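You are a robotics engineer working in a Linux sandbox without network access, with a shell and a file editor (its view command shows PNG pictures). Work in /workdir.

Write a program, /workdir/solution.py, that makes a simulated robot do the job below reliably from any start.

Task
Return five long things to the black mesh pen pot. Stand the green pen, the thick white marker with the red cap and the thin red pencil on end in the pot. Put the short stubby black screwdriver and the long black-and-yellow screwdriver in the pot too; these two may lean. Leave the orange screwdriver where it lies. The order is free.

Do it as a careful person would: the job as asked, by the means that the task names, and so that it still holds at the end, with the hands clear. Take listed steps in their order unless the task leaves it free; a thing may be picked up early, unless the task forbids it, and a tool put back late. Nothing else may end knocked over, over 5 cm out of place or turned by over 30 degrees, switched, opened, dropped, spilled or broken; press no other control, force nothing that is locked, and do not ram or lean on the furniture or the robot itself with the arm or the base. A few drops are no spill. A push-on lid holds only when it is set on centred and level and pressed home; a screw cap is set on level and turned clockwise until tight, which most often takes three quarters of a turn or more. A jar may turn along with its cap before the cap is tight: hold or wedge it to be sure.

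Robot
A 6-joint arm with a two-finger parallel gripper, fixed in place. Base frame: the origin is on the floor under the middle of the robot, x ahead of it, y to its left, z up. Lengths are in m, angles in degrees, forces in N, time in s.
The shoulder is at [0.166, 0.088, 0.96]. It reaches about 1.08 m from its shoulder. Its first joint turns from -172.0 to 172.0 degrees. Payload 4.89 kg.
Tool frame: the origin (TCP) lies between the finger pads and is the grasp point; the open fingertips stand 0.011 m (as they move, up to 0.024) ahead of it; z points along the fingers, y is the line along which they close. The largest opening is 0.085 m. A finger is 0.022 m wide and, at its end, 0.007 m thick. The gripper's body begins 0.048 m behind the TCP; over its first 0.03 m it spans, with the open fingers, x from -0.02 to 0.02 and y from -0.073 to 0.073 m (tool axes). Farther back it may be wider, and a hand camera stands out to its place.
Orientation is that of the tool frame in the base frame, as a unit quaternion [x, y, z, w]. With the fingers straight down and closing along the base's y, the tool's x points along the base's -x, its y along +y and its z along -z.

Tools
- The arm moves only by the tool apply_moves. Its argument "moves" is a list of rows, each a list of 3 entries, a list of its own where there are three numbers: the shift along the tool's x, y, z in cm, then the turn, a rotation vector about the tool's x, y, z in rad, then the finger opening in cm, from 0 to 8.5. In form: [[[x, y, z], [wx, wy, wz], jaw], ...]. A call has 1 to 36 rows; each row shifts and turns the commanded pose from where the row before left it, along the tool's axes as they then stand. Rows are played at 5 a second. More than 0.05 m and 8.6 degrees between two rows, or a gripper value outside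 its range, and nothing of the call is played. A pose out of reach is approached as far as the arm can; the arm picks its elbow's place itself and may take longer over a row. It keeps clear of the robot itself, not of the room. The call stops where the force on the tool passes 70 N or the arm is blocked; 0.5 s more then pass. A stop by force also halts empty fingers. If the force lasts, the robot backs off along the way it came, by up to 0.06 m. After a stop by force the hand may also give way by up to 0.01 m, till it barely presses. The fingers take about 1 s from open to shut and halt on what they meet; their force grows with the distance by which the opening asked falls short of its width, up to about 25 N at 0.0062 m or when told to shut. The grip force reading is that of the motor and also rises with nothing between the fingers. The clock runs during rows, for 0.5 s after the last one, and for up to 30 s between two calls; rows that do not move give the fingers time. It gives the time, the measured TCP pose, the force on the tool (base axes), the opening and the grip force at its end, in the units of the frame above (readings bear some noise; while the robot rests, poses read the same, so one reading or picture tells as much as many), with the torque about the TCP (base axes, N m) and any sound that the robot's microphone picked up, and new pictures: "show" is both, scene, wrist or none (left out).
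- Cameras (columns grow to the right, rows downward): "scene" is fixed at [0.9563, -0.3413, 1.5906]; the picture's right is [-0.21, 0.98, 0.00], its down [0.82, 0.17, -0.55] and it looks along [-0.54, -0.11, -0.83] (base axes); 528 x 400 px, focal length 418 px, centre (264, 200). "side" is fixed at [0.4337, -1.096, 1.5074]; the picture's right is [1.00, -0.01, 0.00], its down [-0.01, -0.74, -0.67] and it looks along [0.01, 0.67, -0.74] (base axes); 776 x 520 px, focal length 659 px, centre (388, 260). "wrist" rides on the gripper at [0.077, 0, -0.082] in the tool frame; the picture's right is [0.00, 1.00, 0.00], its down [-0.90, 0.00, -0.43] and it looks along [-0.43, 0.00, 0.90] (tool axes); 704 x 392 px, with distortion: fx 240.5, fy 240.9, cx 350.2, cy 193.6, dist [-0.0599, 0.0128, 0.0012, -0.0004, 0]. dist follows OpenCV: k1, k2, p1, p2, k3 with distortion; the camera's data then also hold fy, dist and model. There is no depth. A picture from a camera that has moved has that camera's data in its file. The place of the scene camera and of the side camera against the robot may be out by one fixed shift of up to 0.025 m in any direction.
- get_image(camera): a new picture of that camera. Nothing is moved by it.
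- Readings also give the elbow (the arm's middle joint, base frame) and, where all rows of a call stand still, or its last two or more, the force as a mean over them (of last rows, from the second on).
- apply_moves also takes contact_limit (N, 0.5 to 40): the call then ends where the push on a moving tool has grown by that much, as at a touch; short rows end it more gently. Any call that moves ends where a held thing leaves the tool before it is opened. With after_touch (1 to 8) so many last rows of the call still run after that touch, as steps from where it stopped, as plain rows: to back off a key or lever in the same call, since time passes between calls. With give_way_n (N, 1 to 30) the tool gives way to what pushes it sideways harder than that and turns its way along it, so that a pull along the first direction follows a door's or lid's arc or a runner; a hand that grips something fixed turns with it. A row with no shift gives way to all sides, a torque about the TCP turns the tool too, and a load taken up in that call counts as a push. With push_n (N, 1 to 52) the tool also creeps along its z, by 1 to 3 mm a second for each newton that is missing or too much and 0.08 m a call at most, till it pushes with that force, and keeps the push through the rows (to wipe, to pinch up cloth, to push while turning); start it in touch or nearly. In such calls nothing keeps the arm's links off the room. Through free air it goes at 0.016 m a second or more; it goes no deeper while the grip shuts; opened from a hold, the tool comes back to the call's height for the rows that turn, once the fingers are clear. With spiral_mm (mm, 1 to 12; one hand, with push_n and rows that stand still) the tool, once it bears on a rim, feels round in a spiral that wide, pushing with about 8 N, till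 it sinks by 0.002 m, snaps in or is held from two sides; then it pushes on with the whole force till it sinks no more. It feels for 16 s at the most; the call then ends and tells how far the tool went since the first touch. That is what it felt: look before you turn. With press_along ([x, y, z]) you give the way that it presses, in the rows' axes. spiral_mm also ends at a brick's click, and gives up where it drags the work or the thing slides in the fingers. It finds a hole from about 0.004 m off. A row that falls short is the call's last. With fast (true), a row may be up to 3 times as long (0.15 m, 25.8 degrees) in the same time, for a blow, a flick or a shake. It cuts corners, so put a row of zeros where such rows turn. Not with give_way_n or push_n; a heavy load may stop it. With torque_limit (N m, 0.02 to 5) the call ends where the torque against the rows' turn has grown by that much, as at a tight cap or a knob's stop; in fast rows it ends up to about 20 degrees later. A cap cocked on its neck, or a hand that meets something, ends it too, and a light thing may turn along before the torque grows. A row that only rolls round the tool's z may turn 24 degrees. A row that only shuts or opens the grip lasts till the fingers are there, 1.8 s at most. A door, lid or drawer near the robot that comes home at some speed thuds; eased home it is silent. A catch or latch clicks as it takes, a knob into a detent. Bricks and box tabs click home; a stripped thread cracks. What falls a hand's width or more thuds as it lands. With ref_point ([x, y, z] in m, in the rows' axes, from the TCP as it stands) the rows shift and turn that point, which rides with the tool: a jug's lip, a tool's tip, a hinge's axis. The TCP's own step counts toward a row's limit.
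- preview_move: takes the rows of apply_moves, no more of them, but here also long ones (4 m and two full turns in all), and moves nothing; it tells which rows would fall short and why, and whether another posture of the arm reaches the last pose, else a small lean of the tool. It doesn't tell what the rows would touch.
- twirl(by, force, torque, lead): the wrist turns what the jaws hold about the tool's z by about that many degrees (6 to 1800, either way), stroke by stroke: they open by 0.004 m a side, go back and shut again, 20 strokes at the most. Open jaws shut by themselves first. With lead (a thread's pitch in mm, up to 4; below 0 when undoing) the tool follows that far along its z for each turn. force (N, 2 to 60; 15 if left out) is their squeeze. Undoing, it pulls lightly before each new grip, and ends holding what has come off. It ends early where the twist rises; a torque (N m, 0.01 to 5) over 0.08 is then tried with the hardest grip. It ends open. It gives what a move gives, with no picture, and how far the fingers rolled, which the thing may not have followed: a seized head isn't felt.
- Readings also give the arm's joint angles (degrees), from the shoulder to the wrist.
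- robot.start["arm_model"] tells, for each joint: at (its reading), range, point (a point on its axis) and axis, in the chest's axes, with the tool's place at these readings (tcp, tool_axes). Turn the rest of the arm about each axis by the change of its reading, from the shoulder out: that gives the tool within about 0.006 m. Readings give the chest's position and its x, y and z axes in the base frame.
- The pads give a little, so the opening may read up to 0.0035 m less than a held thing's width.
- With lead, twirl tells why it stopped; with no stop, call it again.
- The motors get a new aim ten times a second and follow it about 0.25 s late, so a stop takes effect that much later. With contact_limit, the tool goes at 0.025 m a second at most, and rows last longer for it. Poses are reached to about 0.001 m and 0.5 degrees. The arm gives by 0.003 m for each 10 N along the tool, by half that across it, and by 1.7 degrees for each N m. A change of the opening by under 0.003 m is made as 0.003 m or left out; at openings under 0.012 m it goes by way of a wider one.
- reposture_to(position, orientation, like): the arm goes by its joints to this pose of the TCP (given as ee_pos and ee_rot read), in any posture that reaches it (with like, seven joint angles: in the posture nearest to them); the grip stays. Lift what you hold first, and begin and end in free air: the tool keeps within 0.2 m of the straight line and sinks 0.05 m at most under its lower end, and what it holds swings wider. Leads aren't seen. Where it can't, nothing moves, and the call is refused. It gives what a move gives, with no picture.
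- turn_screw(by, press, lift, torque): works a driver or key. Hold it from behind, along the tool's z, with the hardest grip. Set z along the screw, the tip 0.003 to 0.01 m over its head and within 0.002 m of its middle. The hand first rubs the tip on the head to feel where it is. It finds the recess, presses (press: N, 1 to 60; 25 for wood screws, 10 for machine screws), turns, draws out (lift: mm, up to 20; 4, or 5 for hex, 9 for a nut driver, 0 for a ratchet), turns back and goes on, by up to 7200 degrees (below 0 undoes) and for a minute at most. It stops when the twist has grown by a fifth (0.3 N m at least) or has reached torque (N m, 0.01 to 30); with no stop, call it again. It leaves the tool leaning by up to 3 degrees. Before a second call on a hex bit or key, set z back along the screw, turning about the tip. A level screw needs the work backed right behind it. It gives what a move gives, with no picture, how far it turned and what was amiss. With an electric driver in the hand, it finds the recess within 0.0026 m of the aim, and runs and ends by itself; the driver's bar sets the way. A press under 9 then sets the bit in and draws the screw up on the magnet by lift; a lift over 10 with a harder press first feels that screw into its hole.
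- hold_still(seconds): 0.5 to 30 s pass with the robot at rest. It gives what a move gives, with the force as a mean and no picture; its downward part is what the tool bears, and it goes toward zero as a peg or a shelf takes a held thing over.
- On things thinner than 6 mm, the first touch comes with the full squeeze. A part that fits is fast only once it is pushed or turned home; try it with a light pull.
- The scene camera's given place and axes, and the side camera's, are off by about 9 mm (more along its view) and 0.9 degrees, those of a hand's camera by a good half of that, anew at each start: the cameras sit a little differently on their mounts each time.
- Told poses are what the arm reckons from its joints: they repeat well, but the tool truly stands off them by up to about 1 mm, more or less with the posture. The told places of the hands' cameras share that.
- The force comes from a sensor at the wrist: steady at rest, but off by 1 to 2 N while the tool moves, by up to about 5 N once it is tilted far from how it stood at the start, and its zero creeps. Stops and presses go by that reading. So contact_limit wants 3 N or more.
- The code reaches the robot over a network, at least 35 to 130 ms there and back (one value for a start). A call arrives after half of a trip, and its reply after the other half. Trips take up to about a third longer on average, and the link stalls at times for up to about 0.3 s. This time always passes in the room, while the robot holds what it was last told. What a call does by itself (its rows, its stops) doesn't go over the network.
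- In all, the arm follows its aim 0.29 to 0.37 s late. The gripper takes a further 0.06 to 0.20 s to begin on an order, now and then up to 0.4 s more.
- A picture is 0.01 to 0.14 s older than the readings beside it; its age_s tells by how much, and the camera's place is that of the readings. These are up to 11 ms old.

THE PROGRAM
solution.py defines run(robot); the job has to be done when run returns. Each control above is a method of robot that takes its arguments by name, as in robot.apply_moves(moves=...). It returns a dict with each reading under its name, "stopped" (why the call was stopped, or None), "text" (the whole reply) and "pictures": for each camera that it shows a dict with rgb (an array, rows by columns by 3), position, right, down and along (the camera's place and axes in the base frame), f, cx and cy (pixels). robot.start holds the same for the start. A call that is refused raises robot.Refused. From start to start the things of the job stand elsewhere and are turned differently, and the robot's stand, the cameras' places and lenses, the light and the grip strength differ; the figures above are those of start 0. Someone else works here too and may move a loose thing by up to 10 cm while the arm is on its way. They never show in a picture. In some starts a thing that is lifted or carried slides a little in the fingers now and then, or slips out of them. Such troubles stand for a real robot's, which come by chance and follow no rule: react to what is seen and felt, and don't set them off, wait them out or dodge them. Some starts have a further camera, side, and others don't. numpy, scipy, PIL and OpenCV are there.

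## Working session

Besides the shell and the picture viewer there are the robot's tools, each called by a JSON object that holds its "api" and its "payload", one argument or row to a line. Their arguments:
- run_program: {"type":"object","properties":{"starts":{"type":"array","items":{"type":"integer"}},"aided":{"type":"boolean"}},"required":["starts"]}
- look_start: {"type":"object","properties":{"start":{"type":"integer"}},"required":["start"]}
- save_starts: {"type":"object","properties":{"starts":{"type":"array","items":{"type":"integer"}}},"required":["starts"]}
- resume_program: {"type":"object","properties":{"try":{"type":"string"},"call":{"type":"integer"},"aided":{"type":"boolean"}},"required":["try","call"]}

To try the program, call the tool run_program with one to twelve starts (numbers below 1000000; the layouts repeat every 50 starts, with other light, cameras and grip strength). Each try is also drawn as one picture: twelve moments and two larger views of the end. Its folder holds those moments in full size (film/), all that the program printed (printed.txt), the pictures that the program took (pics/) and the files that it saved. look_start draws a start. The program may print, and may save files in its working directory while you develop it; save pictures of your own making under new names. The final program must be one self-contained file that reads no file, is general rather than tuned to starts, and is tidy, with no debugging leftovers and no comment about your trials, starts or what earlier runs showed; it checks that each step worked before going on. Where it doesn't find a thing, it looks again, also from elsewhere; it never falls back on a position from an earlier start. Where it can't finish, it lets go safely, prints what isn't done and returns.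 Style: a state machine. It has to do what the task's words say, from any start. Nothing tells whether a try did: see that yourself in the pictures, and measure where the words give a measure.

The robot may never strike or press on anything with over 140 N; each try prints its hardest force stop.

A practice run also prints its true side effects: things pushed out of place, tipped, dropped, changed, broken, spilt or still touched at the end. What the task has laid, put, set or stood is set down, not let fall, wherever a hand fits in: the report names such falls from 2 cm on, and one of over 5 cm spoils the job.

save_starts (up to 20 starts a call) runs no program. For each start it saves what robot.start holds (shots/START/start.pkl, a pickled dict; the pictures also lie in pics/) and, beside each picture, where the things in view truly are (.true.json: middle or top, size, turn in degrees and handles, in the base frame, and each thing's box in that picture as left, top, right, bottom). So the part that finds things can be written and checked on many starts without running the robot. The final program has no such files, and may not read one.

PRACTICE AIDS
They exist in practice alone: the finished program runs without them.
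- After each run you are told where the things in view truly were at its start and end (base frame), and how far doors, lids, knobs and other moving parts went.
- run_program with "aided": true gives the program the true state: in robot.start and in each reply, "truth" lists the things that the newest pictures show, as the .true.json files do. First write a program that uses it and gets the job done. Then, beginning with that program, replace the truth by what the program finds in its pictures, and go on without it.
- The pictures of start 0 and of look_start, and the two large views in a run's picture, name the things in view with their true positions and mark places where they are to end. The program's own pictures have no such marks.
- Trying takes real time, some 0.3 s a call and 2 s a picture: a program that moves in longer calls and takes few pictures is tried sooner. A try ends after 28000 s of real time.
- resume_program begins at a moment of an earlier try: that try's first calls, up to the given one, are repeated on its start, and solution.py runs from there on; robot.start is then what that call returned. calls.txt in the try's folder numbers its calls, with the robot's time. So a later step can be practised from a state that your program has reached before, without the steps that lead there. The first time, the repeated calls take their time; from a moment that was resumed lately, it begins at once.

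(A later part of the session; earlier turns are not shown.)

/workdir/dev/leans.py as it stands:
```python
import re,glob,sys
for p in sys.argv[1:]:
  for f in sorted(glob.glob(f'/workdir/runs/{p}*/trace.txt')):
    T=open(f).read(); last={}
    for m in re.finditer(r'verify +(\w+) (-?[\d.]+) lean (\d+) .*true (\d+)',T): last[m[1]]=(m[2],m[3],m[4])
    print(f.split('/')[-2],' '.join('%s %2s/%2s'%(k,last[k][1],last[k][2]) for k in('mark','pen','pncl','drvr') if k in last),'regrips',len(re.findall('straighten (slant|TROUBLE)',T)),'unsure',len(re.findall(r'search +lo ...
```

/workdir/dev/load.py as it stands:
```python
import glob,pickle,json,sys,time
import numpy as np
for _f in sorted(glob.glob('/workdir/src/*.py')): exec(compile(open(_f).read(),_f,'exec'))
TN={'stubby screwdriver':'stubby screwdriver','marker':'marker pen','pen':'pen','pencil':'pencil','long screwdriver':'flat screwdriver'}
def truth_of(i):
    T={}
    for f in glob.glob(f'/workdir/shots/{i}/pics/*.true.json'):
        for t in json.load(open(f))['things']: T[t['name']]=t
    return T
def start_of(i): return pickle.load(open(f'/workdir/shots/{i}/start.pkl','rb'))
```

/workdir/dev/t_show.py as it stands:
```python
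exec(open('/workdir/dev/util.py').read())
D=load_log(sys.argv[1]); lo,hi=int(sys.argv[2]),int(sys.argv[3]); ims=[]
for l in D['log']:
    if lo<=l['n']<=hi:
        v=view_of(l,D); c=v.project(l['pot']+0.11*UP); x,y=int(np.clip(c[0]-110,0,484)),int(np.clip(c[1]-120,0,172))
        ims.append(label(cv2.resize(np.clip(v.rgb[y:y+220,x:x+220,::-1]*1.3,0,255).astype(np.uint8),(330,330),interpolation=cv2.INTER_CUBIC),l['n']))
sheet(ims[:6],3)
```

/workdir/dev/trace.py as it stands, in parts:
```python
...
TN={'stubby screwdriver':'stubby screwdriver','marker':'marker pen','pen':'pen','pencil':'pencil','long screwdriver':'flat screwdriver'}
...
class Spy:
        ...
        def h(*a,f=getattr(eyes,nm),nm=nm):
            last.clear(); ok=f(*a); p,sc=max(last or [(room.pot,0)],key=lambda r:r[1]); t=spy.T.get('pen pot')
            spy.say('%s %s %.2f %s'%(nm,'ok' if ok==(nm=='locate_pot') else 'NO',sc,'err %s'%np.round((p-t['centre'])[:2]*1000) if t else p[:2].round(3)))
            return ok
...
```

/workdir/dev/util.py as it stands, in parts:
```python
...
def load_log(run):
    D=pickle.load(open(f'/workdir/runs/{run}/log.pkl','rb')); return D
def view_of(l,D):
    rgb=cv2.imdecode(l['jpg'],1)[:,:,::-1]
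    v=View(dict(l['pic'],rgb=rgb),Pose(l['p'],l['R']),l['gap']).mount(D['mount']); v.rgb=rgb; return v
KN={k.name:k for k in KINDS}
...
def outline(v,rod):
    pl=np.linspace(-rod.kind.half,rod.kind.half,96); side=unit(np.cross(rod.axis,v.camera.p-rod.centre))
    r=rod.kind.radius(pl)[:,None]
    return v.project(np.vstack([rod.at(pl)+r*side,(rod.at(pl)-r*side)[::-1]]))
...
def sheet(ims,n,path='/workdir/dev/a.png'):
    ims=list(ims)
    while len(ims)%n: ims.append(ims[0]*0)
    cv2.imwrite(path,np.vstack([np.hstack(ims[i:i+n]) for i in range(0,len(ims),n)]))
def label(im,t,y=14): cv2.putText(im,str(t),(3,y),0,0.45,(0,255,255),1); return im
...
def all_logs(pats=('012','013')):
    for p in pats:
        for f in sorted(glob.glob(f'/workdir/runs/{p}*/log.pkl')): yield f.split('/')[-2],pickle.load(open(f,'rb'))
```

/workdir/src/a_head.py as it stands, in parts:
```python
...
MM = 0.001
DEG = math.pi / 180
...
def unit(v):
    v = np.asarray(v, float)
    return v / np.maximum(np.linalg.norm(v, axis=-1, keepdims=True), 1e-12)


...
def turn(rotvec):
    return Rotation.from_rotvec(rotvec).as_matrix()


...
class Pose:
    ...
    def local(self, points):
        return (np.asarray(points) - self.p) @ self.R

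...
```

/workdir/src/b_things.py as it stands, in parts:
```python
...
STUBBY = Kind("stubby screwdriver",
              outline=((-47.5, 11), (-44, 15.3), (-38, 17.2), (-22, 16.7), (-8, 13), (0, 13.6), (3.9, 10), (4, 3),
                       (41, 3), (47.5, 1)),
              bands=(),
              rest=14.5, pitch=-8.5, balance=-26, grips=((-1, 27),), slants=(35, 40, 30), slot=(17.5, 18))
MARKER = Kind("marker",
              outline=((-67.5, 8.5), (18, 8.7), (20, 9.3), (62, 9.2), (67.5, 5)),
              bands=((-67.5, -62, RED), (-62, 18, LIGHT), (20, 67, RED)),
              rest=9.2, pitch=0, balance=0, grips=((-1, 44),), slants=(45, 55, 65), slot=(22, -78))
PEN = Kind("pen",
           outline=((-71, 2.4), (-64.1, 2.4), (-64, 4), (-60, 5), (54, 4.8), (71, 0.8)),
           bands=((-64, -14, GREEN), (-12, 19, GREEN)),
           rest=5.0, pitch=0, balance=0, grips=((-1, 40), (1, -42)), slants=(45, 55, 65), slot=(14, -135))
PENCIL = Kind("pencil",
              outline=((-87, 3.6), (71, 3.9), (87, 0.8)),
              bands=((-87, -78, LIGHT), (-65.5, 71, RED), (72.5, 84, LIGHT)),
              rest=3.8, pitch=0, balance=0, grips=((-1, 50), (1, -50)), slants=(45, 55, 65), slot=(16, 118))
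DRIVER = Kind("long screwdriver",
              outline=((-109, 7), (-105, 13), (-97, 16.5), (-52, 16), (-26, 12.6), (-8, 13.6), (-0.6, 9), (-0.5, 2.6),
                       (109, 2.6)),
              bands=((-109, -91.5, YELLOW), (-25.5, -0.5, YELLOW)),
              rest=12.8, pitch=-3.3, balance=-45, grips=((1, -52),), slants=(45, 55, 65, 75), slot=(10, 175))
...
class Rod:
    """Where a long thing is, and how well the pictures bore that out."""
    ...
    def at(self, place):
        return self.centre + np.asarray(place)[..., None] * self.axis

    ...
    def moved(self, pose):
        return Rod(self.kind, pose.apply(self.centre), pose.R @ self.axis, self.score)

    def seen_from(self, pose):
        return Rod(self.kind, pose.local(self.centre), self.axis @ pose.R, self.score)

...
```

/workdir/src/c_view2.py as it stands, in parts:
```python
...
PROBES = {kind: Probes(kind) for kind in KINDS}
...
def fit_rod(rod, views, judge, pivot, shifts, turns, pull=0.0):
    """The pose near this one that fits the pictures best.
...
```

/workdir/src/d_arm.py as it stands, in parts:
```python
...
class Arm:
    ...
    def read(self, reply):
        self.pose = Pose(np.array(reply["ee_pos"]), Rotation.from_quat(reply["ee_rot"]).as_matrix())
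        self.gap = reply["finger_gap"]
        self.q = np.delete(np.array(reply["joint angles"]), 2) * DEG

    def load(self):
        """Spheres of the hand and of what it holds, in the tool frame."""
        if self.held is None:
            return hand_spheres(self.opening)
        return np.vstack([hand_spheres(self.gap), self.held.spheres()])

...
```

View /workdir/dev/a.png

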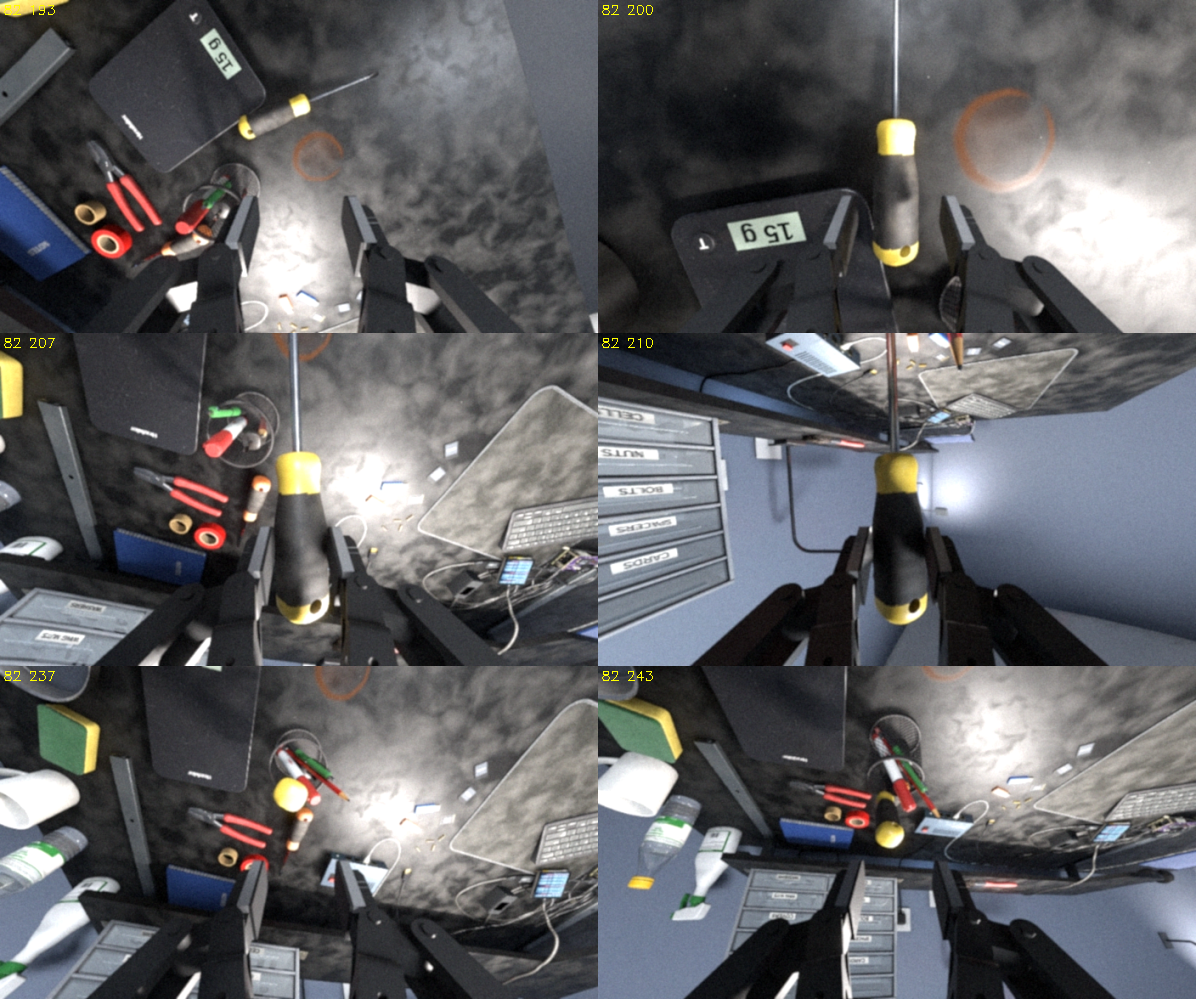

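```bash
cd /workdir; ls runs | cut -d_ -f1 | uniq -c | tr '\n' ' '; echo; grep -H "touch dz" runs/01[2-9]*/trace.txt runs/02*/trace.txt | awk '{for(i=1;i<=NF;i++) if($i=="dz" && $(i+1)>1.5) print}' | cut -c6-110; echo; grep -H "met something" runs/01[2-9]*/trace.txt runs/02*/trace.txt | cut -c6-130; echo; grep -H "no way to take the" runs/01[5-9]*/trace.txt runs/02*/trace.txt | grep -v stands | cut -c6-110 | awk '{print $1,$6}' | uniq -c
```

```text
      1 003       1 004       1 005      10 006       1 007       3 008       1 009       1 010       1 011       2 012       6 013       8 014       6 015       6 016      12 017       8 018       6 019       6 020      10 021      10 022       8 023 
014_start11/trace.txt: 596  1236 take       touch dz 6.6 F [0.9, 0.0, 0.4]
018_start23/trace.txt: 237   465 take       touch dz 8.1 F [-0.6, 0.2, 0.2]
019_start54/trace.txt: 177   348 take       touch dz 11.0 F [0.2, 1.1, 1.5]
019_start55/trace.txt:  80   171 take       touch dz 13.5 F [0.5, 1.2, 3.6]
023_start82/trace.txt: 202   401 take       touch dz 13.7 F [-0.7, -0.8, 1.3]

023_start82/trace.txt: 400   807 straighten TROUBLE pen Trouble('the hand met something on its way in') gap 28.1 at [ 0.301 -

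     14 016_start23/trace.txt: stub
      2 019_start55/trace.txt: stub
      2 022_start74/trace.txt: drvr
      6 023_start73/trace.txt: stub
```

```bash
cd /workdir; for f in runs/01[6-9]*/trace.txt runs/02[1-3]*/trace.txt; do n=$(grep -c "didn't get to the bottom" $f); s=$(grep -c "left the tool\|fingers are empty" $f); r=$(grep -c "straighten slant" $f); echo "$(echo $f | cut -d/ -f2) slips $s blocked $n regrips $r $(grep -B1 "didn't get to the bottom" $f | grep touch | sed 's/.*foot //; s/ F.*//' | head -4 | tr '\n' ' ' | tr -s ' ') $(grep "didn't get to the bottom" $f | awk '{print $5}' | head -4 | tr '\n' ' ')"; done | grep -v "slips 0 blocked 0 regrips 0" ; ls -d runs/01[6-9]* runs/02[1-3]* | wc -l
```

```text
016_start19 slips 1 blocked 0 regrips 0  
016_start20 slips 1 blocked 0 regrips 0  
016_start21 slips 2 blocked 0 regrips 0  
016_start22 slips 3 blocked 0 regrips 0  
017_start23 slips 5 blocked 0 regrips 0  
017_start27 slips 4 blocked 0 regrips 0  
017_start31 slips 1 blocked 0 regrips 0  
017_start32 slips 6 blocked 2 regrips 0 [-10. 7. 41.] [ 8. 9. 43.]  pen pen 
017_start33 slips 0 blocked 0 regrips 1  
018_start23 slips 3 blocked 2 regrips 1 [ 1. 11. 15.] [10. 3. 56.]  drvr drvr 
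018_start27 slips 4 blocked 0 regrips 0  
018_start34 slips 2 blocked 0 regrips 0  
018_start35 slips 1 blocked 0 regrips 0  
019_start50 slips 5 blocked 0 regrips 1  
019_start51 slips 8 blocked 0 regrips 1  
019_start52 slips 2 blocked 0 regrips 2  
019_start53 slips 3 blocked 8 regrips 3 [ 17. -14. 34.] [ 7. 14. 97.] [-6. 20. 52.] [22. 7. 53.]  mark mark mark mark 
019_start54 slips 2 blocked 1 regrips 4 [-21. -5. 31.]  mark 
019_start55 slips 2 blocked 2 regrips 1 [-19. -10. 56.] [ 8. -15. 33.]  mark pncl 
021_start58 slips 3 blocked 0 regrips 0  
021_start62 slips 4 blocked 0 regrips 0  
021_start64 slips 2 blocked 0 regrips 0  
021_start66 slips 1 blocked 0 regrips 1  
022_start71 slips 5 blocked 0 regrips 1  
022_start73 slips 5 blocked 0 regrips 0  
022_start74 slips 1 blocked 0 regrips 0  
022_start76 slips 0 blocked 3 regrips 0 [ 10. -16. 19.] [ -8. -16. 51.] [18. -4. 52.]  stub stub stub 
022_start77 slips 2 blocked 0 regrips 2  
023_start73 slips 3 blocked 4 regrips 8 [ 1. -4. 132.] [18. -3. 43.] [ 10. -15. 47.] [ -0. -4. 136.]  stub stub stub stub 
023_start77 slips 1 blocked 0 regrips 0  
023_start78 slips 1 blocked 0 regrips 0  
023_start80 slips 4 blocked 0 regrips 0  
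023_start82 slips 7 blocked 14 regrips 3 [ 2. 11. 94.] [ 1. 2. 12.] [ 7. 11. 45.] [-12. 8. 120.]  drvr drvr pen pen 
023_start83 slips 1 blocked 0 regrips 0  
60
```

```bash
cd /workdir; python3 dev/leans.py 017 018 019 020 021 022 023 | cut -c1-100; python3 - <<'E'
exec(open('/workdir/dev/util.py').read())
D=load_log('023_start82')
for l in D['log']:
    if l['state']=='verify' and 230<l['n']<420 and 'flat screwdriver' in l['truth']:
        t=l['truth']['flat screwdriver']; print(l['n'],t['centre'],t['tilt'],t['yaw'],t['foot_top_z'],l['truth']['pen pot']['centre'])
E
```

```text
017_start18 mark  1/ 0 pen  8/ 6 pncl  6/ 1 drvr 13/ 9 regrips 0 unsure 0
017_start23 mark  1/ 0 pncl 15/13 drvr 22/20 regrips 0 unsure 9
017_start24 mark  1/ 0 pen 21/20 pncl 10/ 6 drvr 15/ 7 regrips 0 unsure 0
017_start25 mark  1/ 0 pen 12/ 8 pncl 10/ 6 drvr 22/18 regrips 0 unsure 0
017_start26 mark  1/ 0 pen 10/ 8 pncl  9/ 6 drvr 13/10 regrips 0 unsure 0
017_start27 mark  1/ 0 pen 10/ 8 pncl 33/29 drvr 13/10 regrips 1 unsure 1
017_start28 mark  1/ 0 pen 34/ 6 pncl 10/ 6 drvr 21/19 regrips 8 unsure 0
017_start29 mark  6/ 0 pen 13/12 pncl 10/ 6 drvr 14/12 regrips 0 unsure 0
017_start30 mark  5/ 0 pen  6/ 8 pncl 12/ 8 drvr 15/12 regrips 0 unsure 0
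017_start31 mark  1/ 0 pen 13/ 2 pncl 10/ 6 drvr 12/10 regrips 0 unsure 0
017_start32 mark  1/ 0 pen  9/ 9 pncl 20/16 drvr 13/13 regrips 0 unsure 0
017_start33 mark 22/ 7 pen 18/18 pncl 14/14 drvr 17/10 regrips 1 unsure 0
018_start23 mark  1/ 0 pen 14/22 pncl  6/ 0 drvr 13/ 9 regrips 1 unsure 0
018_start27 mark  2/ 0 pen 13/11 pncl  9/ 6 drvr 12/ 8 regrips 0 unsure 0
018_start34 mark  6/ 0 pen  9/ 6 pncl  7/ 9 drvr 20/19 regrips 0 unsure 0
018_start35 mark  2/ 0 pen 13/ 9 pncl 11/ 9 drvr 14/12 regrips 0 unsure 0
018_start36 mark  1/ 0 pen 13/11 pncl 11/ 9 drvr 13/ 9 regrips 0 unsure 0
018_start37 mark  1/ 0 pen 14/ 2 pncl 10/ 6 drvr 10/ 7 regrips 0 unsure 0
018_start38 mark  1/ 0 pen 10/ 9 pncl  9/ 6 drvr 15/10 regrips 0 unsure 0
018_start39 mark  1/ 0 pen 11/10 pncl 10/ 6 drvr 13/ 9 regrips 0 unsure 0
019_start50 mark  1/ 0 pen 11/ 6 pncl 11/ 6 regrips 1 unsure 8
019_start51 mark  6/ 6 pen 12/ 8 pncl 11/ 9 regrips 4 unsure 19
019_start52 mark 18/14 pen 18/13 pncl  8/ 6 regrips 2 unsure 6
019_start53 mark  0/ 0 pen  9/ 8 pncl 12/13 drvr 16/ 9 regrips 4 unsure 10
019_start54 mark  6/ 0 pen 17/14 pncl  7/ 2 drvr 11/ 9 regrips 4 unsure 13
019_start55 mark 14/11 pen 26/25 pncl  6/ 1 regrips 9 unsure 9
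020_start51 mark 14/12 pen 11/10 pncl 12/ 9 drvr 34/39 regrips 1 unsure 7
020_start53 mark  1/ 1 pen 21/ 5 pncl  8/ 8 drvr 22/19 regrips 1 unsure 8
020_start54 mark  1/ 0 pen 12/ 5 pncl  9/ 6 drvr 11/ 9 regrips 2 unsure 8
020_start55 mark 27/25 pen  7/ 7 pncl  6/ 2 drvr 31/34 regrips 9 unsure 6
020_start56 mark  2/ 1 pen 10/ 1 pncl 19/15 drvr 10/ 4 regrips 1 unsure 7
020_start57 mark  1/ 0 pen  5/ 0 pncl  9/ 9 drvr 13/ 3 regrips 1 unsure 8
021_start58 mark  1/ 0 pen 17/11 pncl  9/ 6 drvr 15/11 regrips 0 unsure 0
021_start59 mark  0/ 0 pen  8/ 6 pncl  9/ 6 drvr 13/11 regrips 0 unsure 0
021_start60 mark  1/ 0 pen 11/ 9 pncl 11/ 6 drvr 14/ 9 regrips 0 unsure 0
021_start61 mark  6/ 0 pen 22/22 pncl 11/ 9 drvr 11/ 6 regrips 0 unsure 0
021_start62 mark  6/ 0 pen 16/18 pncl  5/ 9 drvr 14/ 9 regrips 0 unsure 0
021_start63 mark  1/ 0 pen 10/ 7 pncl  8/ 6 drvr 21/17 regrips 0 unsure 0
021_start64 mark  4/ 0 pen 14/11 pncl  8/ 6 drvr 20/17 regrips 0 unsure 0
021_start65 mark  1/ 0 pen  9/ 7 pncl 11/ 6 drvr 13/ 9 regrips 0 unsure 0
021_start66 mark  2/ 0 pen 12/11 pncl 10/ 6 drvr 15/12 regrips 1 unsure 4
021_start67 mark  1/ 0 pen  9/ 9 pncl  9/ 5 drvr 13/ 9 regrips 0 unsure 0
022_start68 mark  2/ 0 pen  7/ 5 pncl 10/ 6 drvr 23/19 regrips 0 unsure 0
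022_start69 mark  1/ 0 pen  8/ 7 pncl  9/ 4 drvr 11/ 6 regrips 0 unsure 0
022_start70 mark  0/ 0 pen 10/ 7 pncl 10/ 6 drvr 12/ 6 regrips 0 unsure 0
022_start71 mark  1/ 0 pen 10/ 9 pncl  5/ 8 drvr 16/11 regrips 1 unsure 0
022_start72 mark  1/ 0 pen 14/10 pncl 10/ 6 drvr 16/13 regrips 0 unsure 0
022_start73 mark  6/ 0 pen 13/12 pncl 12/ 9 drvr 14/10 regrips 0 unsure 11
022_start74 mark  1/ 0 pen 10/ 9 pncl 13/ 9 regrips 0 unsure 12
022_start75 mark  1/ 0 pen 14/13 pncl 12/ 9 drvr 15/12 regrips 0 unsure 0
022_start76 mark  1/ 0 pen 14/10 pncl  9/ 6 drvr 12/ 9 regrips 0 unsure 0
022_start77 mark  1/ 0 pen 20/20 pncl  8/ 9 drvr 37/32 regrips 2 unsure 9
023_start73 mark  3/ 0 pen 11/ 7 pncl 10/10 drvr 36/35 regrips 8 unsure 6
023_start77 mark  1/ 0 pen 12/11 pncl 13/10 drvr 14/ 8 regrips 0 unsure 0
023_start78 mark  0/ 0 pen  8/ 1 pncl 12/12 drvr 14/ 9 regrips 0 unsure 0
023_start79 mark  5/ 0 pen 12/ 8 pncl 11/ 6 drvr 15/10 regrips 0 unsure 0
023_start80 mark  0/ 0 pen 16/ 9 pncl 10/ 6 drvr 13/ 8 regrips 0 unsure 0
023_start81 mark  1/ 0 pen 11/ 8 pncl 10/ 6 drvr 15/12 regrips 0 unsure 0
023_start82 mark 30/16 pen 10/ 9 pncl 18/18 drvr 18/69 regrips 6 unsure 29
023_start83 mark  0/ 0 pen 19/12 pncl 10/ 6 drvr 19/17 regrips 0 unsure 0
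235 [0.246, -0.832, 0.849] 65 -93.0 [0.745, 0.954] [0.255, -0.787, 0.799]
237 [0.246, -0.832, 0.849] 65 -93.0 [0.745, 0.954] [0.255, -0.787, 0.799]
239 [0.246, -0.832, 0.849] 65 -93.0 [0.745, 0.954] [0.255, -0.787, 0.799]
241 [0.246, -0.832, 0.849] 65 -93.0 [0.745, 0.954] [0.255, -0.787, 0.799]
243 [0.246, -0.832, 0.849] 65 -93.0 [0.745, 0.954] [0.255, -0.787, 0.799]
245 [0.246, -0.832, 0.849] 65 -93.0 [0.745, 0.954] [0.255, -0.787, 0.799]
307 [0.247, -0.825, 0.855] 21 -102.0 [0.824, 0.886] [0.255, -0.787, 0.799]
309 [0.247, -0.825, 0.855] 21 -102.0 [0.824, 0.886] [0.255, -0.787, 0.799]
311 [0.247, -0.825, 0.855] 21 -102.0 [0.824, 0.886] [0.255, -0.787, 0.799]
313 [0.247, -0.825, 0.855] 21 -102.0 [0.824, 0.886] [0.255, -0.787, 0.799]
315 [0.247, -0.825, 0.855] 21 -102.0 [0.824, 0.886] [0.255, -0.787, 0.799]
317 [0.247, -0.825, 0.855] 21 -102.0 [0.824, 0.886] [0.255, -0.787, 0.799]
403 [0.246, -0.826, 0.855] 21 -101.0 [0.824, 0.886] [0.255, -0.787, 0.799]
405 [0.246, -0.826, 0.855] 21 -101.0 [0.824, 0.886] [0.255, -0.787, 0.799]
407 [0.246, -0.826, 0.855] 21 -101.0 [0.824, 0.886] [0.255, -0.787, 0.799]
409 [0.246, -0.826, 0.855] 21 -101.0 [0.824, 0.886] [0.255, -0.787, 0.799]
411 [0.246, -0.826, 0.855] 21 -101.0 [0.824, 0.886] [0.255, -0.787, 0.799]
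413 [0.246, -0.826, 0.855] 21 -101.0 [0.824, 0.886] [0.255, -0.787, 0.799]
```

```bash
cd /workdir; python3 dev/t_show.py 023_start82 235 245; cp dev/a.png dev/b.png; python3 dev/t_show.py 023_start82 307 317; python3 -c "
import cv2,numpy as np
a=np.vstack([cv2.imread('dev/b.png'),cv2.imread('dev/a.png')]); cv2.imwrite('dev/a.png',a)"
```

```text
(no output)
```

View /workdir/dev/a.png

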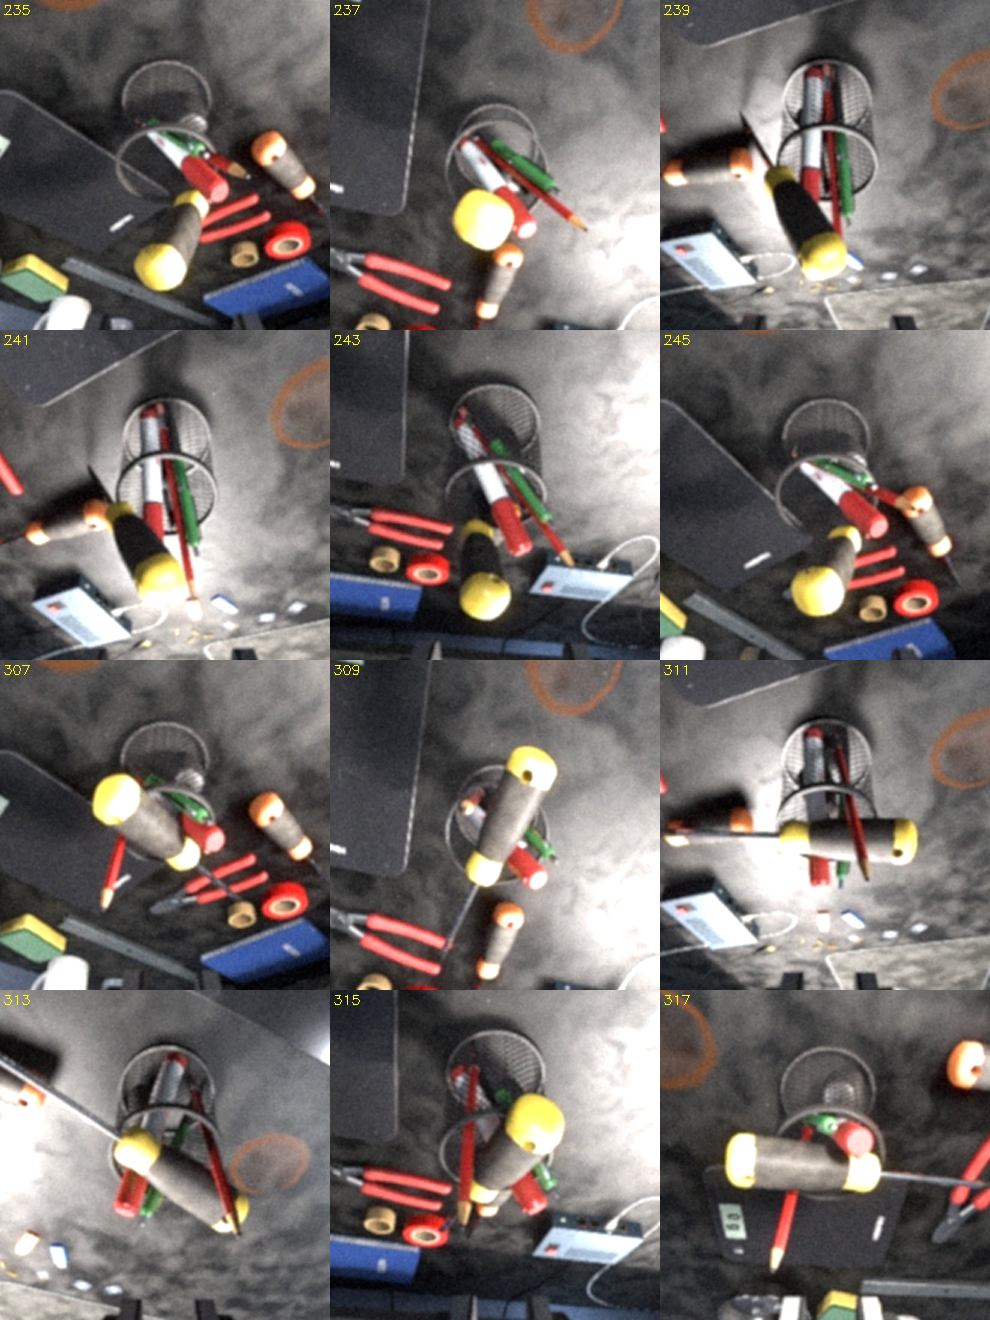

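```bash
cd /workdir; cat dev/t_pivot.py; python3 - <<'E'
exec(open('/workdir/dev/util.py').read())
D=load_log('023_start82')
for l in D['log']:
    if l['n'] in (207,210,226): print(l['truth']['flat screwdriver'], l['held'])
E
```

```text
exec(open('/workdir/dev/util.py').read())
import collections
K=pickle.load(open('/workdir/dev/held.pkl','rb')); R=collections.defaultdict(list); rs=np.random.default_rng(0)
def pivoted(held,place,angles):
    axes=np.array([turn([0,a,0])@held.axis for a in angles]); return held.at(place)-place*axes,axes
A=np.arange(-80,81,2)*DEG
for run,l,mount,bench in K:
    kind=KN[l['kind']]
    if l['state']!='insert' or (kind is not STUBBY and rs.random()>.4): continue
    v=view_of(l,dict(mount=mount)); held=Rod(kind,*l['held']); place=float(-held.centre@held.axis)
    c,a=pivoted(held,place,A); best=np.full(len(A),-9.)
    for sl in(-4,0,4):
        best=np.maximum(best,PROBES[kind].score([v],v.tool.apply(c+sl*MM*a),a@v.tool.R.T,2))
    d=v.tool.local(l['truth'][TN[kind.name]]['centre'])-held.at(place); e=held.centre-held.at(place); true=math.atan2(np.cross(e,d)[1],e@d)/DEG
    i=best.argmax(); near=abs(A/DEG-true)<8; R[kind.name].append((round(true),round(A[i]/DEG),round(best[i],2),round(best[near].max(),2),round(best[abs(A/DEG-true)>20].max(),2),round(best[abs(A)<9*DEG].max(),2)))
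for k,v in R.items():
    a=np.array(v); print(k,len(a),'true score',np.percentile(a[:,3],[0,10,50]).round(2),'wrong score',np.percentile(a[:,4],[50,90,100]).round(2),'wrong wins',(a[:,4]>a[:,3]).sum(),'by max %.2f'%(a[:,4]-a[:,3]).max())
    print('  ',[tuple(map(float,x)) for x in v if abs(x[0])>14][:5])
{'name': 'flat screwdriver', 'centre': [0.311, -0.744, 0.969], 'size': [0.214, 0.034, 0.031], 'yaw': 113.0, 'tilt': 128, 'foot_top_z': [0.894, 1.044], 'handles': [[0.331, -0.791, 1.001]]} (array([0.0524103 , 0.        , 0.02822705]), array([0.94942633, 0.        , 0.31398988]))
{'name': 'flat screwdriver', 'centre': [0.283, -0.797, 0.97], 'size': [0.214, 0.034, 0.031], 'yaw': -51.0, 'tilt': 81, 'foot_top_z': [0.861, 1.079], 'handles': [[0.276, -0.789, 1.029]]} (array([0.0524103 , 0.        , 0.02822705]), array([0.94942633, 0.        , 0.31398988]))
{'name': 'flat screwdriver', 'centre': [0.255, -0.838, 0.973], 'size': [0.214, 0.034, 0.031], 'yaw': -91.0, 'tilt': 75, 'foot_top_z': [0.864, 1.082], 'handles': [[0.256, -0.819, 1.03]]} (array([0.0524103 , 0.        , 0.02822705]), array([0.94942633, 0.        , 0.31398988]))
```

```bash
cd /workdir; nproc; cat > dev/t_inhand0.py <<'E'
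exec(open('/workdir/dev/util.py').read())
import collections
out=[]
for run,D in all_logs(('016','017','018','019','020','021','022','023')):
    for l in D['log']:
        if l['state'] in('carry','insert') and l['held'] and TN[l['kind']] in l['truth']: out.append((run,l,D['mount'],D['bench']))
pickle.dump(out,open('/workdir/dev/held.pkl','wb')); print(len(out))
seen=set()
for run,l,m,b in out:
    if l['kind'] not in seen and l['state']=='carry':
        seen.add(l['kind']); tool=Pose(l['p'],l['R']); h=Rod(KN[l['kind']],*l['held']).moved(tool); print(l['truth'][TN[l['kind']]],h.centre.round(3),h.axis.round(2))
E
python3 dev/t_inhand0.py
```

```text
2
780
{'name': 'stubby screwdriver', 'centre': [0.401, -0.726, 0.927], 'size': [0.095, 0.036, 0.033], 'yaw': -62.0, 'tilt': 62, 'foot_top_z': [0.877, 0.976], 'handles': [[0.396, -0.715, 0.903]]} [ 0.402 -0.726  0.922] [ 0.26 -0.54  0.8 ]
{'name': 'marker pen', 'centre': [0.393, -0.714, 0.92], 'size': [0.135, 0.02, 0.018], 'yaw': -64.0, 'tilt': 52, 'foot_top_z': [0.861, 0.979]} [ 0.395 -0.716  0.922] [ 0.26 -0.56  0.79]
{'name': 'pen', 'centre': [0.395, -0.723, 0.97], 'size': [0.142, 0.012, 0.01], 'yaw': 117.0, 'tilt': 52, 'foot_top_z': [0.91, 1.029]} [ 0.396 -0.721  0.967] [-0.26  0.56 -0.79]
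{'name': 'pencil', 'centre': [0.394, -0.717, 0.981], 'size': [0.172, 0.008, 0.008], 'yaw': -64.0, 'tilt': 53, 'foot_top_z': [0.91, 1.051]} [ 0.397 -0.719  0.984] [ 0.26 -0.56  0.79]
{'name': 'flat screwdriver', 'centre': [0.446, -0.643, 0.994], 'size': [0.214, 0.034, 0.031], 'yaw': 122.0, 'tilt': 22, 'foot_top_z': [0.939, 1.049], 'handles': [[0.475, -0.691, 1.016]]} [ 0.446 -0.644  0.991] [-0.47  0.77 -0.43]
```

```bash
cd /workdir; cat > dev/t_inhand.py <<'E'
exec(open('/workdir/dev/util.py').read())
import collections
K=pickle.load(open('/workdir/dev/held.pkl','rb'))
def true_held(l):
    kind=KN[l['kind']]; t=l['truth'][TN[kind.name]]; tool=Pose(l['p'],l['R']); h=Rod(kind,*l['held'])
    c=tool.local(t['centre'])
    if 'handles' in t: a=unit(c-tool.local(t['handles'][0]))
    else:
        # elevation from the height of its box
        L,w=t['size'][0],t['size'][2]; H=t['foot_top_z'][1]-t['foot_top_z'][0]
        A=np.arange(-40,40,.25)*DEG; ax=np.array([turn([0,x,0])@h.axis for x in A]); e=abs((ax@tool.R.T)[:,2])
        a=ax[np.argmin(abs(L*e+w*np.sqrt(1-e*e)-H)+1e-3*abs(A))]
    return Rod(kind,c,a)
def foot_err(rod,ref,end):
    d=rod.at(end*rod.kind.half)-ref.at(end*rod.kind.half); return float(d@np.cross([0,1,0],ref.axis))*1000, float(d@ref.axis)*1000*end
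if __name__=='__main__':
  R=collections.defaultdict(list)
  for run,l,mount,bench in K:
    if l['state']!='carry': continue
    kind=KN[l['kind']]; h=Rod(kind,*l['held']); t=true_held(l); e=foot_err(t,h,l['end']); R[kind.name].append((*e,run,l['n']))
  for k,v in R.items():
    a=np.array([x[:2] for x in v]); print(k,len(a),'perp',np.percentile(a[:,0],[0,5,25,50,75,95,100]).round(0),'along',np.percentile(a[:,1],[0,5,50,95,100]).round(0))
    m=np.median(a[:,0]); print('   ',[(round(x[0]),x[2][1:3]+'_'+x[2][9:],x[3]) for x in v if abs(x[0]-m)>9])
E
python3 dev/t_inhand.py
```

```text
stubby screwdriver 69 perp [-2.  1.  5.  6.  7. 14. 84.] along [-48.  -4.   1.   4.   7.]
    [(84, '22_76', 51), (48, '22_76', 59), (31, '22_76', 67)]
marker 90 perp [-7. -2. -1.  0.  3.  8. 22.] along [-7. -2.  1.  4.  8.]
    [(14, '18_34', 100), (21, '19_54', 303), (22, '19_54', 333), (10, '22_77', 151)]
pen 86 perp [ -5.  -2.  -1.   0.   2.   6. 166.] along [-4. -2.  1.  4. 67.]
    [(11, '16_20', 117), (10, '22_77', 313), (166, '23_73', 432), (14, '23_73', 462)]
pencil 82 perp [-13.  -5.  -1.  -0.   1.   2.  10.] along [-4. -2.  1.  4.  4.]
    [(-13, '23_73', 402), (10, '23_73', 522)]
long screwdriver 71 perp [-75.  -3.   9.  11.  11.  13.  14.] along [-7. -2.  2.  5.  6.]
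    [(-4, '18_23', 242), (0, '18_23', 250), (-2, '18_23', 258), (-35, '23_82', 207), (-58, '23_82', 215), (-75, '23_82', 223)]
```

```bash
cd /workdir; cat > dev/t_inhand2.py <<'E'
__name__='x'; exec(open('/workdir/dev/t_inhand.py').read())
ims=[]
def show(run,l,mount):
    v=view_of(l,dict(mount=mount)); kind=KN[l['kind']]; h=Rod(kind,*l['held']).moved(v.tool); t=true_held(l).moved(v.tool)
    im=np.clip(v.rgb[:,:,::-1]*1.3,0,255).astype(np.uint8).copy()
    cv2.polylines(im,[(outline(v,h)*16).astype(np.int32)],True,(0,255,0),1,cv2.LINE_AA,4)
    return label(im[:,280:420].copy(),run[1:3]+'_'+run[9:]+' %d'%l['n'])
bad={('022_start76',51),('022_start76',54),('022_start76',59),('023_start82',207),('023_start82',223),('023_start73',432),('019_start54',303),('018_start23',242)}
rs=np.random.default_rng(1)
for run,l,m,b in K:
    if (run,l['n']) in bad: ims.append(show(run,l,m))
for k,n in((STUBBY,8),(MARKER,2),(PEN,2),(PENCIL,1),(DRIVER,3)):
    c=[x for x in K if x[1]['kind']==k.name]
    for i in rs.choice(len(c),n,replace=False): ims.append(show(*c[i][:3]))
sheet(ims,8)
E
python3 dev/t_inhand2.py
```

```text
(no output)
```

View /workdir/dev/a.png

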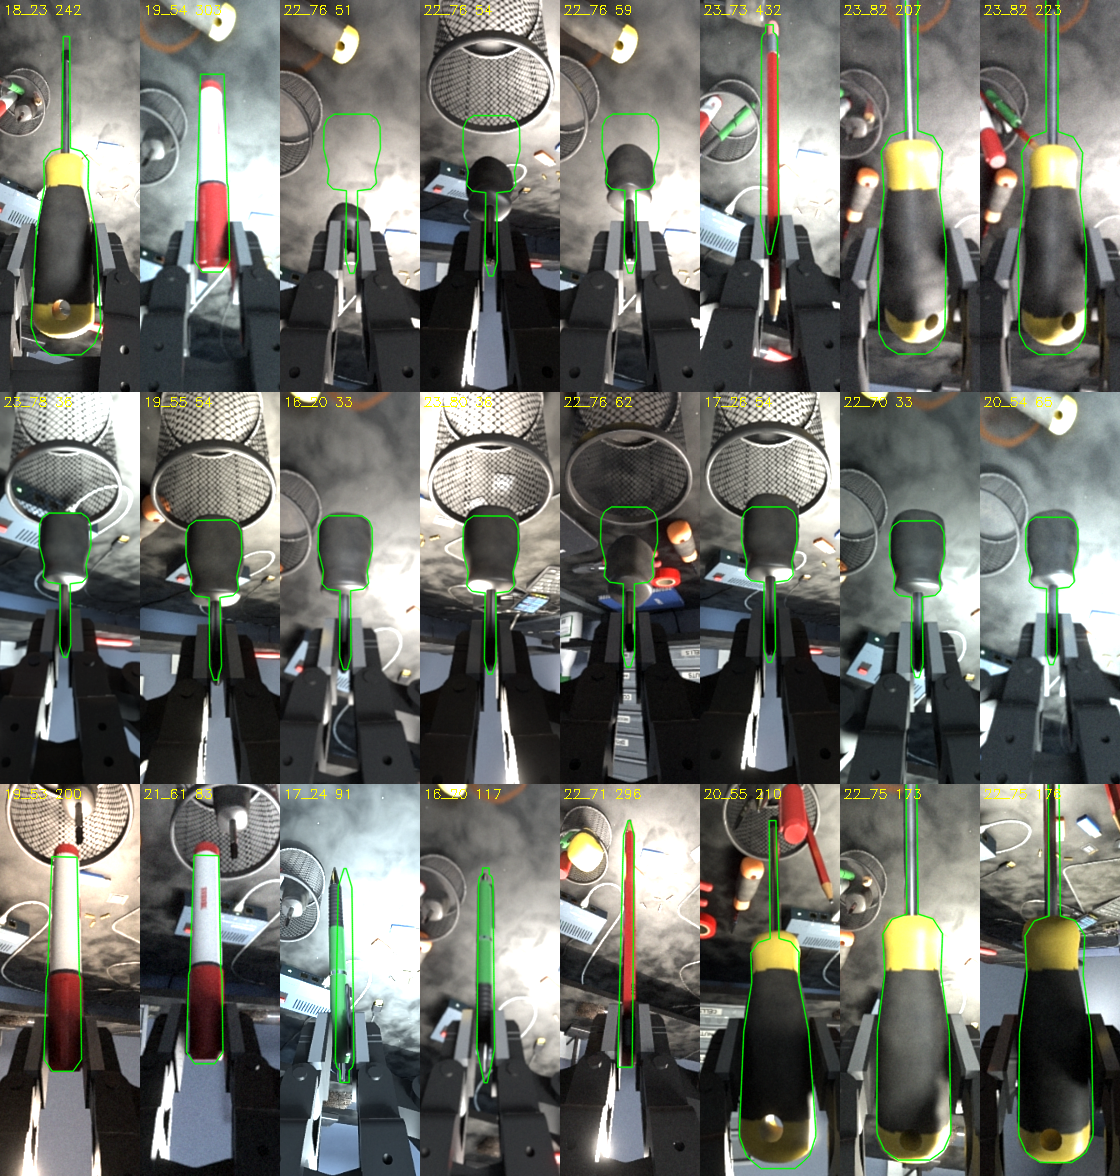

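```bash
cd /workdir; cat > dev/t_inhand3.py <<'E'
__name__='x'; exec(open('/workdir/dev/t_inhand.py').read())
R=collections.defaultdict(list)
for run,l,mount,bench in K:
    if l['state']!='carry': continue
    kind=KN[l['kind']]; v=view_of(l,dict(mount=mount)); h=Rod(kind,*l['held']); t=true_held(l); e=foot_err(t,h,l['end'])
    w=h.moved(v.tool); y=v.tool.R[:,1]; place=float(-h.centre@h.axis); perp=np.cross(y,w.axis)
    a=fit_rod(w,[v],PROBES[kind],place,[3*MM*w.axis,1*MM*perp,1.5*MM*y],[1.5*DEG*y,1*DEG*perp],0.01)
    b=fit_rod(w,[v],PROBES[kind],place,[5*MM*w.axis,5*MM*perp,1.5*MM*y],[10*DEG*y,1*DEG*perp],0.003)
    R[kind.name].append((e[0],a.score,b.score,foot_err(b.seen_from(v.tool),h,l['end'])[0],run[1:3]+'_'+run[9:],l['n']))
for k,v in R.items():
    a=np.array([x[:4] for x in v]); m=np.median(a[:,0]); good=abs(a[:,0]-m)<9
    print(k,'tight score',np.percentile(a[good,1],[0,2,10,50]).round(2),'gain',np.percentile((a[:,2]-a[:,1])[good],[50,90,98,100]).round(2),'fit foot',np.percentile(a[good,3],[0,2,10,50,90,98,100]).round(0))
    for x in v:
        if abs(x[0]-m)>9: print('    true %.0f tight %.2f loose %.2f fit %.0f %s %d'%x)
E
time python3 dev/t_inhand3.py
```

```text
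stubby screwdriver tight score [0.42 0.43 0.53 0.66] gain [0.04 0.11 0.17 0.18] fit foot [-4. -2. -2.  2.  6.  8. 10.]
    true 84 tight 0.15 loose 0.12 fit 21 22_76 51
    true 48 tight 0.31 loose 0.73 fit 32 22_76 59
    true 31 tight 0.37 loose 0.79 fit 21 22_76 67
marker tight score [0.47 0.53 0.59 0.72] gain [0.01 0.05 0.09 0.13] fit foot [-5. -2. -1.  2.  4.  6.  9.]
    true 14 tight 0.67 loose 0.69 fit 8 18_34 100
    true 21 tight 0.55 loose 0.77 fit 19 19_54 303
    true 22 tight 0.50 loose 0.77 fit 24 19_54 333
    true 10 tight 0.65 loose 0.65 fit 6 22_77 151
pen tight score [0.55 0.6  0.64 0.8 ] gain [0.01 0.04 0.06 0.1 ] fit foot [-4. -3. -2.  1.  5.  8. 10.]
    true 11 tight 0.81 loose 0.83 fit 8 16_20 117
    true 10 tight 0.64 loose 0.73 fit 13 22_77 313
    true 166 tight 0.01 loose 0.01 fit -3 23_73 432
    true 14 tight 0.50 loose 0.69 fit 19 23_73 462
pencil tight score [0.57 0.58 0.61 0.65] gain [0.01 0.06 0.09 0.1 ] fit foot [-22. -15. -11.  -0.   6.   7.  15.]
    true -13 tight 0.69 loose 0.69 fit -8 23_73 402
    true 10 tight 0.63 loose 0.62 fit 11 23_73 522
long screwdriver tight score [0.43 0.45 0.51 0.63] gain [0.01 0.05 0.08 0.09] fit foot [-51. -36. -22.  -2.   3.   7.  12.]
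    true -4 tight 0.47 loose 0.68 fit -14 18_23 242
    true 0 tight 0.46 loose 0.67 fit -15 18_23 250
    true -2 tight 0.53 loose 0.67 fit -14 18_23 258
    true -35 tight 0.26 loose 0.53 fit -37 23_82 207
    true -58 tight 0.20 loose 0.56 fit -64 23_82 215
    true -75 tight 0.20 loose 0.58 fit -67 23_82 223
real	0m33.250s
user	0m33.199s
sys	0m0.220s
```

```bash
cd /workdir; grep -n "TROUBLE\|locate stub" runs/022_start73/trace.txt | cut -c1-190 | head -24; ls runs/022_start73 runs/022_start73/film | head -30; cat dev/t_slips.py
```

```text
6:  20    36 survey   locate stub 0.59 [ 0.43  -0.599] err 3 -1 -1 yaw 0
8:  22    57 approach locate stub 0.72 [ 0.431 -0.6  ] err 4 -2 -1 yaw -0
9:  25    62 approach locate stub 0.70 [ 0.431 -0.6  ] err 4 -2 -1 yaw 3
12:  31    74 take     TROUBLE stub Trouble('stopped in row 5: the held thing left the tool; the commanded pose is now the measured one') gap 0.0 at [ 0.406 -0.591  0.881]
13:  38    85 search   locate stub 0.83 [ 0.457 -0.596] err 4 -1 -1 yaw -1
14:  40    94 approach locate stub 0.86 [ 0.458 -0.597] err 5 -1 -1 yaw -1
15:  43    99 approach locate stub 0.79 [ 0.459 -0.596] err 5 -1 -1 yaw -2
20:  57   129 approach locate stub 0.73 [ 0.452 -0.599] err 3 -3 -1 yaw -1
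21:  60   134 approach locate stub 0.72 [ 0.452 -0.599] err 3 -3 -1 yaw -2
24:  66   144 take     TROUBLE stub Trouble('stopped in row 5: the held thing left the tool; the commanded pose is now the measured one') gap 0.0 at [ 0.492 -0.574  0.872]
25:  72   155 search   locate stub 0.80 [ 0.463 -0.593] err 3 -3 -1 yaw -1
26:  74   159 approach locate stub 0.81 [ 0.463 -0.593] err 3 -3 -1 yaw -0
27:  77   164 approach locate stub 0.80 [ 0.462 -0.592] err 3 -2 -1 yaw -1
30:  83   175 take     TROUBLE stub Trouble('stopped in row 5: the held thing left the tool; the commanded pose is now the measured one') gap 0.0 at [ 0.503 -0.57   0.888]
31:  89   186 search   locate stub 0.52 [ 0.357 -0.841] err -376 202 -52 yaw 141
32:  91   193 approach locate stub 0.64 [ 0.34  -0.934] err 492 -152 77 yaw -47
34:  94   199 approach locate stub 0.65 [ 0.339 -0.939] err 492 -167 78 yaw -46
35:  97   204 approach locate stub NO [0.54, 0.41, 0.4]
36:  97   204 approach TROUBLE stub Trouble('the stubby screwdriver is not where it was seen') gap 52.9 at [ 0.342 -0.907  0.817]
37: 102   218 search   locate stub NO [0.39, 0.39, 0.38]
38: 116   249 search   locate stub 0.59 [ 0.556 -0.463] err 4 -1 5 yaw 1
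39: 118   259 approach locate stub 0.81 [ 0.558 -0.465] err 6 -0 5 yaw -3
41: 120   267 approach locate stub 0.67 [ 0.557 -0.462] err 3 1 5 yaw -3
42: 123   272 approach locate stub 0.68 [ 0.56  -0.467] err 9 0 6 yaw -2
runs/022_start73:
calls.txt
film
film.png
log.pkl
pics
printed.txt
solution.py
trace.txt

runs/022_start73/film:
00_0s.png
01_20s.png
02_76s.png
03_106s.png
04_136s.png
05_193s.png
06_246s.png
07_354s.png
08_440s.png
09_549s.png
10_741s.png
11_815s.png
import re,glob,numpy as np,collections
R=collections.defaultdict(list)
for f in sorted(glob.glob('/workdir/runs/0[12][0-9]*/trace.txt')):
    if f.split('/')[-2][:3]<'014': continue
    L=open(f).read().split('\n')
    for i,l in enumerate(L):
        m=re.search(r'(\w+) +TROUBLE (\w+) .*left the tool.* at \[ *(\S+) +(\S+) +(\S+) *\]',l)
        if not m: continue
        p=np.array([float(m[k]) for k in(3,4,5)]); d=None
        for x in L[i+1:i+12]:
            n=re.search(r'locate %s [\d.]+ \[ *(\S+) +(\S+) *\] err (\S+) (\S+)'%m[2],x)
            if n and abs(int(n[3]))<15 and abs(int(n[4]))<15: d=np.hypot(float(n[1])-p[0],float(n[2])-p[1]); break
        R[m[2],m[1]].append((round(p[2]*100-75),d and round(d*100)))
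for k,v in sorted(R.items()): print(k,' '.join('%s:%s'%x for x in sorted(v,key=lambda x:x[0])))
```

View /workdir/start0/pics/000_side.png

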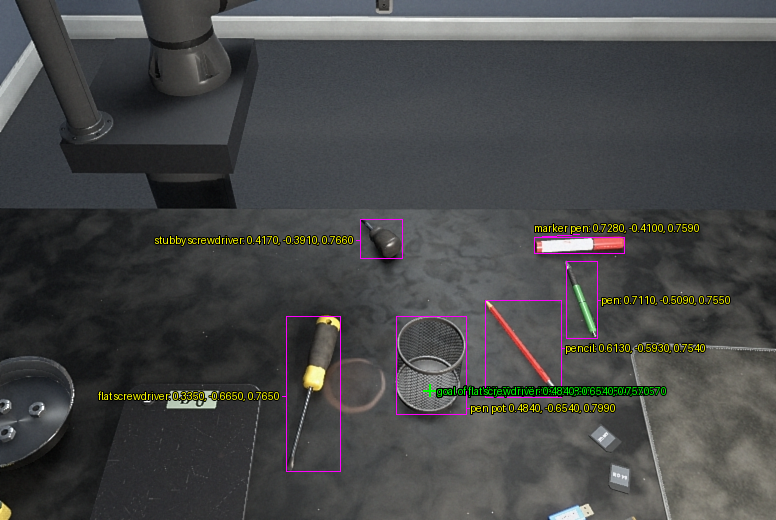

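```bash
cd /workdir; python3 dev/t_slips.py | cut -c1-420; sed -n 42,56p runs/022_start73/trace.txt | cut -c1-190; grep -c "stub end.*potting 0" runs/02[1-3]*/trace.txt | cut -d: -f2 | tr '\n' ' '
```

```text
('drvr', 'carry') 34:12
('drvr', 'take') 12:7 12:7 13:5 13:7 14:None 14:6 15:5 16:5 17:5 21:6
('mark', 'carry') 15:6 16:3 16:0 19:4 19:5 19:6 21:3 22:1 23:4 24:6 24:6 24:9
('mark', 'lay') 7:6 9:3 14:12 15:1 15:0
('mark', 'take') 8:9 9:3 9:8 10:10 10:10 11:6 12:6 12:6 13:6 13:6 14:7 14:4 14:2 15:4 20:6
('pen', 'carry') 16:5 23:7
('pen', 'straighten') 16:None 16:None 17:None 18:None
('pen', 'take') 8:5 10:2 13:2 14:6 14:4 14:None 14:9 14:7
('pncl', 'carry') 22:7 22:4 22:4 25:4 27:8 30:3
('pncl', 'insert') 28:None
('pncl', 'take') 9:6 11:8 12:7 12:6 12:7 12:6 12:9 13:5 14:7 14:5 14:7 14:6 14:7 14:4 15:7 19:7 19:5
('stub', 'carry') 16:7 16:5 16:None 16:13 17:10 19:17 20:10
('stub', 'lay') 6:3 7:5 13:None 15:16
('stub', 'take') 9:8 12:None 12:3 12:7 12:3 12:3 12:3 13:2 13:3 13:2 13:5 13:5 14:1 14:12
 123   272 approach locate stub 0.68 [ 0.56  -0.467] err 9 0 6 yaw -2
 124   274 approach stub end -1 slant 90 potting 0 -> take
 126   279 take       touch dz -3.7 F [-0.4, 0.2, 1.2]
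 129   283 take     slant 90 place -26 gap 35.5
 130   286 lay      TROUBLE stub Trouble('stopped in row 10: the held thing left the tool; the commanded pose is now the measured one') gap 0.0 at [ 0.569 -0.441  0.884]
 136   293 search   locate stub NO [0.5, 0.45, 0.4]
 150   323 search   locate stub NO [0.47, 0.41, 0.35]
 168   361 search   locate stub NO [0.44, 0.41, 0.39]
 176   383 approach locate mark 0.85 [ 0.632 -0.326] err 3 -1 1 yaw -1
 176   383 approach mark end -1 slant 45 potting 1 -> recover
 178   386 approach locate mark 0.85 [ 0.633 -0.326] err 3 -1 1 yaw -1
 181   390 approach locate mark 0.89 [ 0.632 -0.325] err 3 -1 1 yaw -1
 182   391 approach mark end -1 slant 55 potting 1 -> take
 184   396 take       touch dz -2.1 F [-1.3, -0.4, 1.6]
 187   401 take     slant 55 place 44 gap 17.7
3 0 0 1 0 1 1 1 0 0 1 0 0 0 0 5 0 1 1 0 3 1 0 1 0 0 1 0 
```

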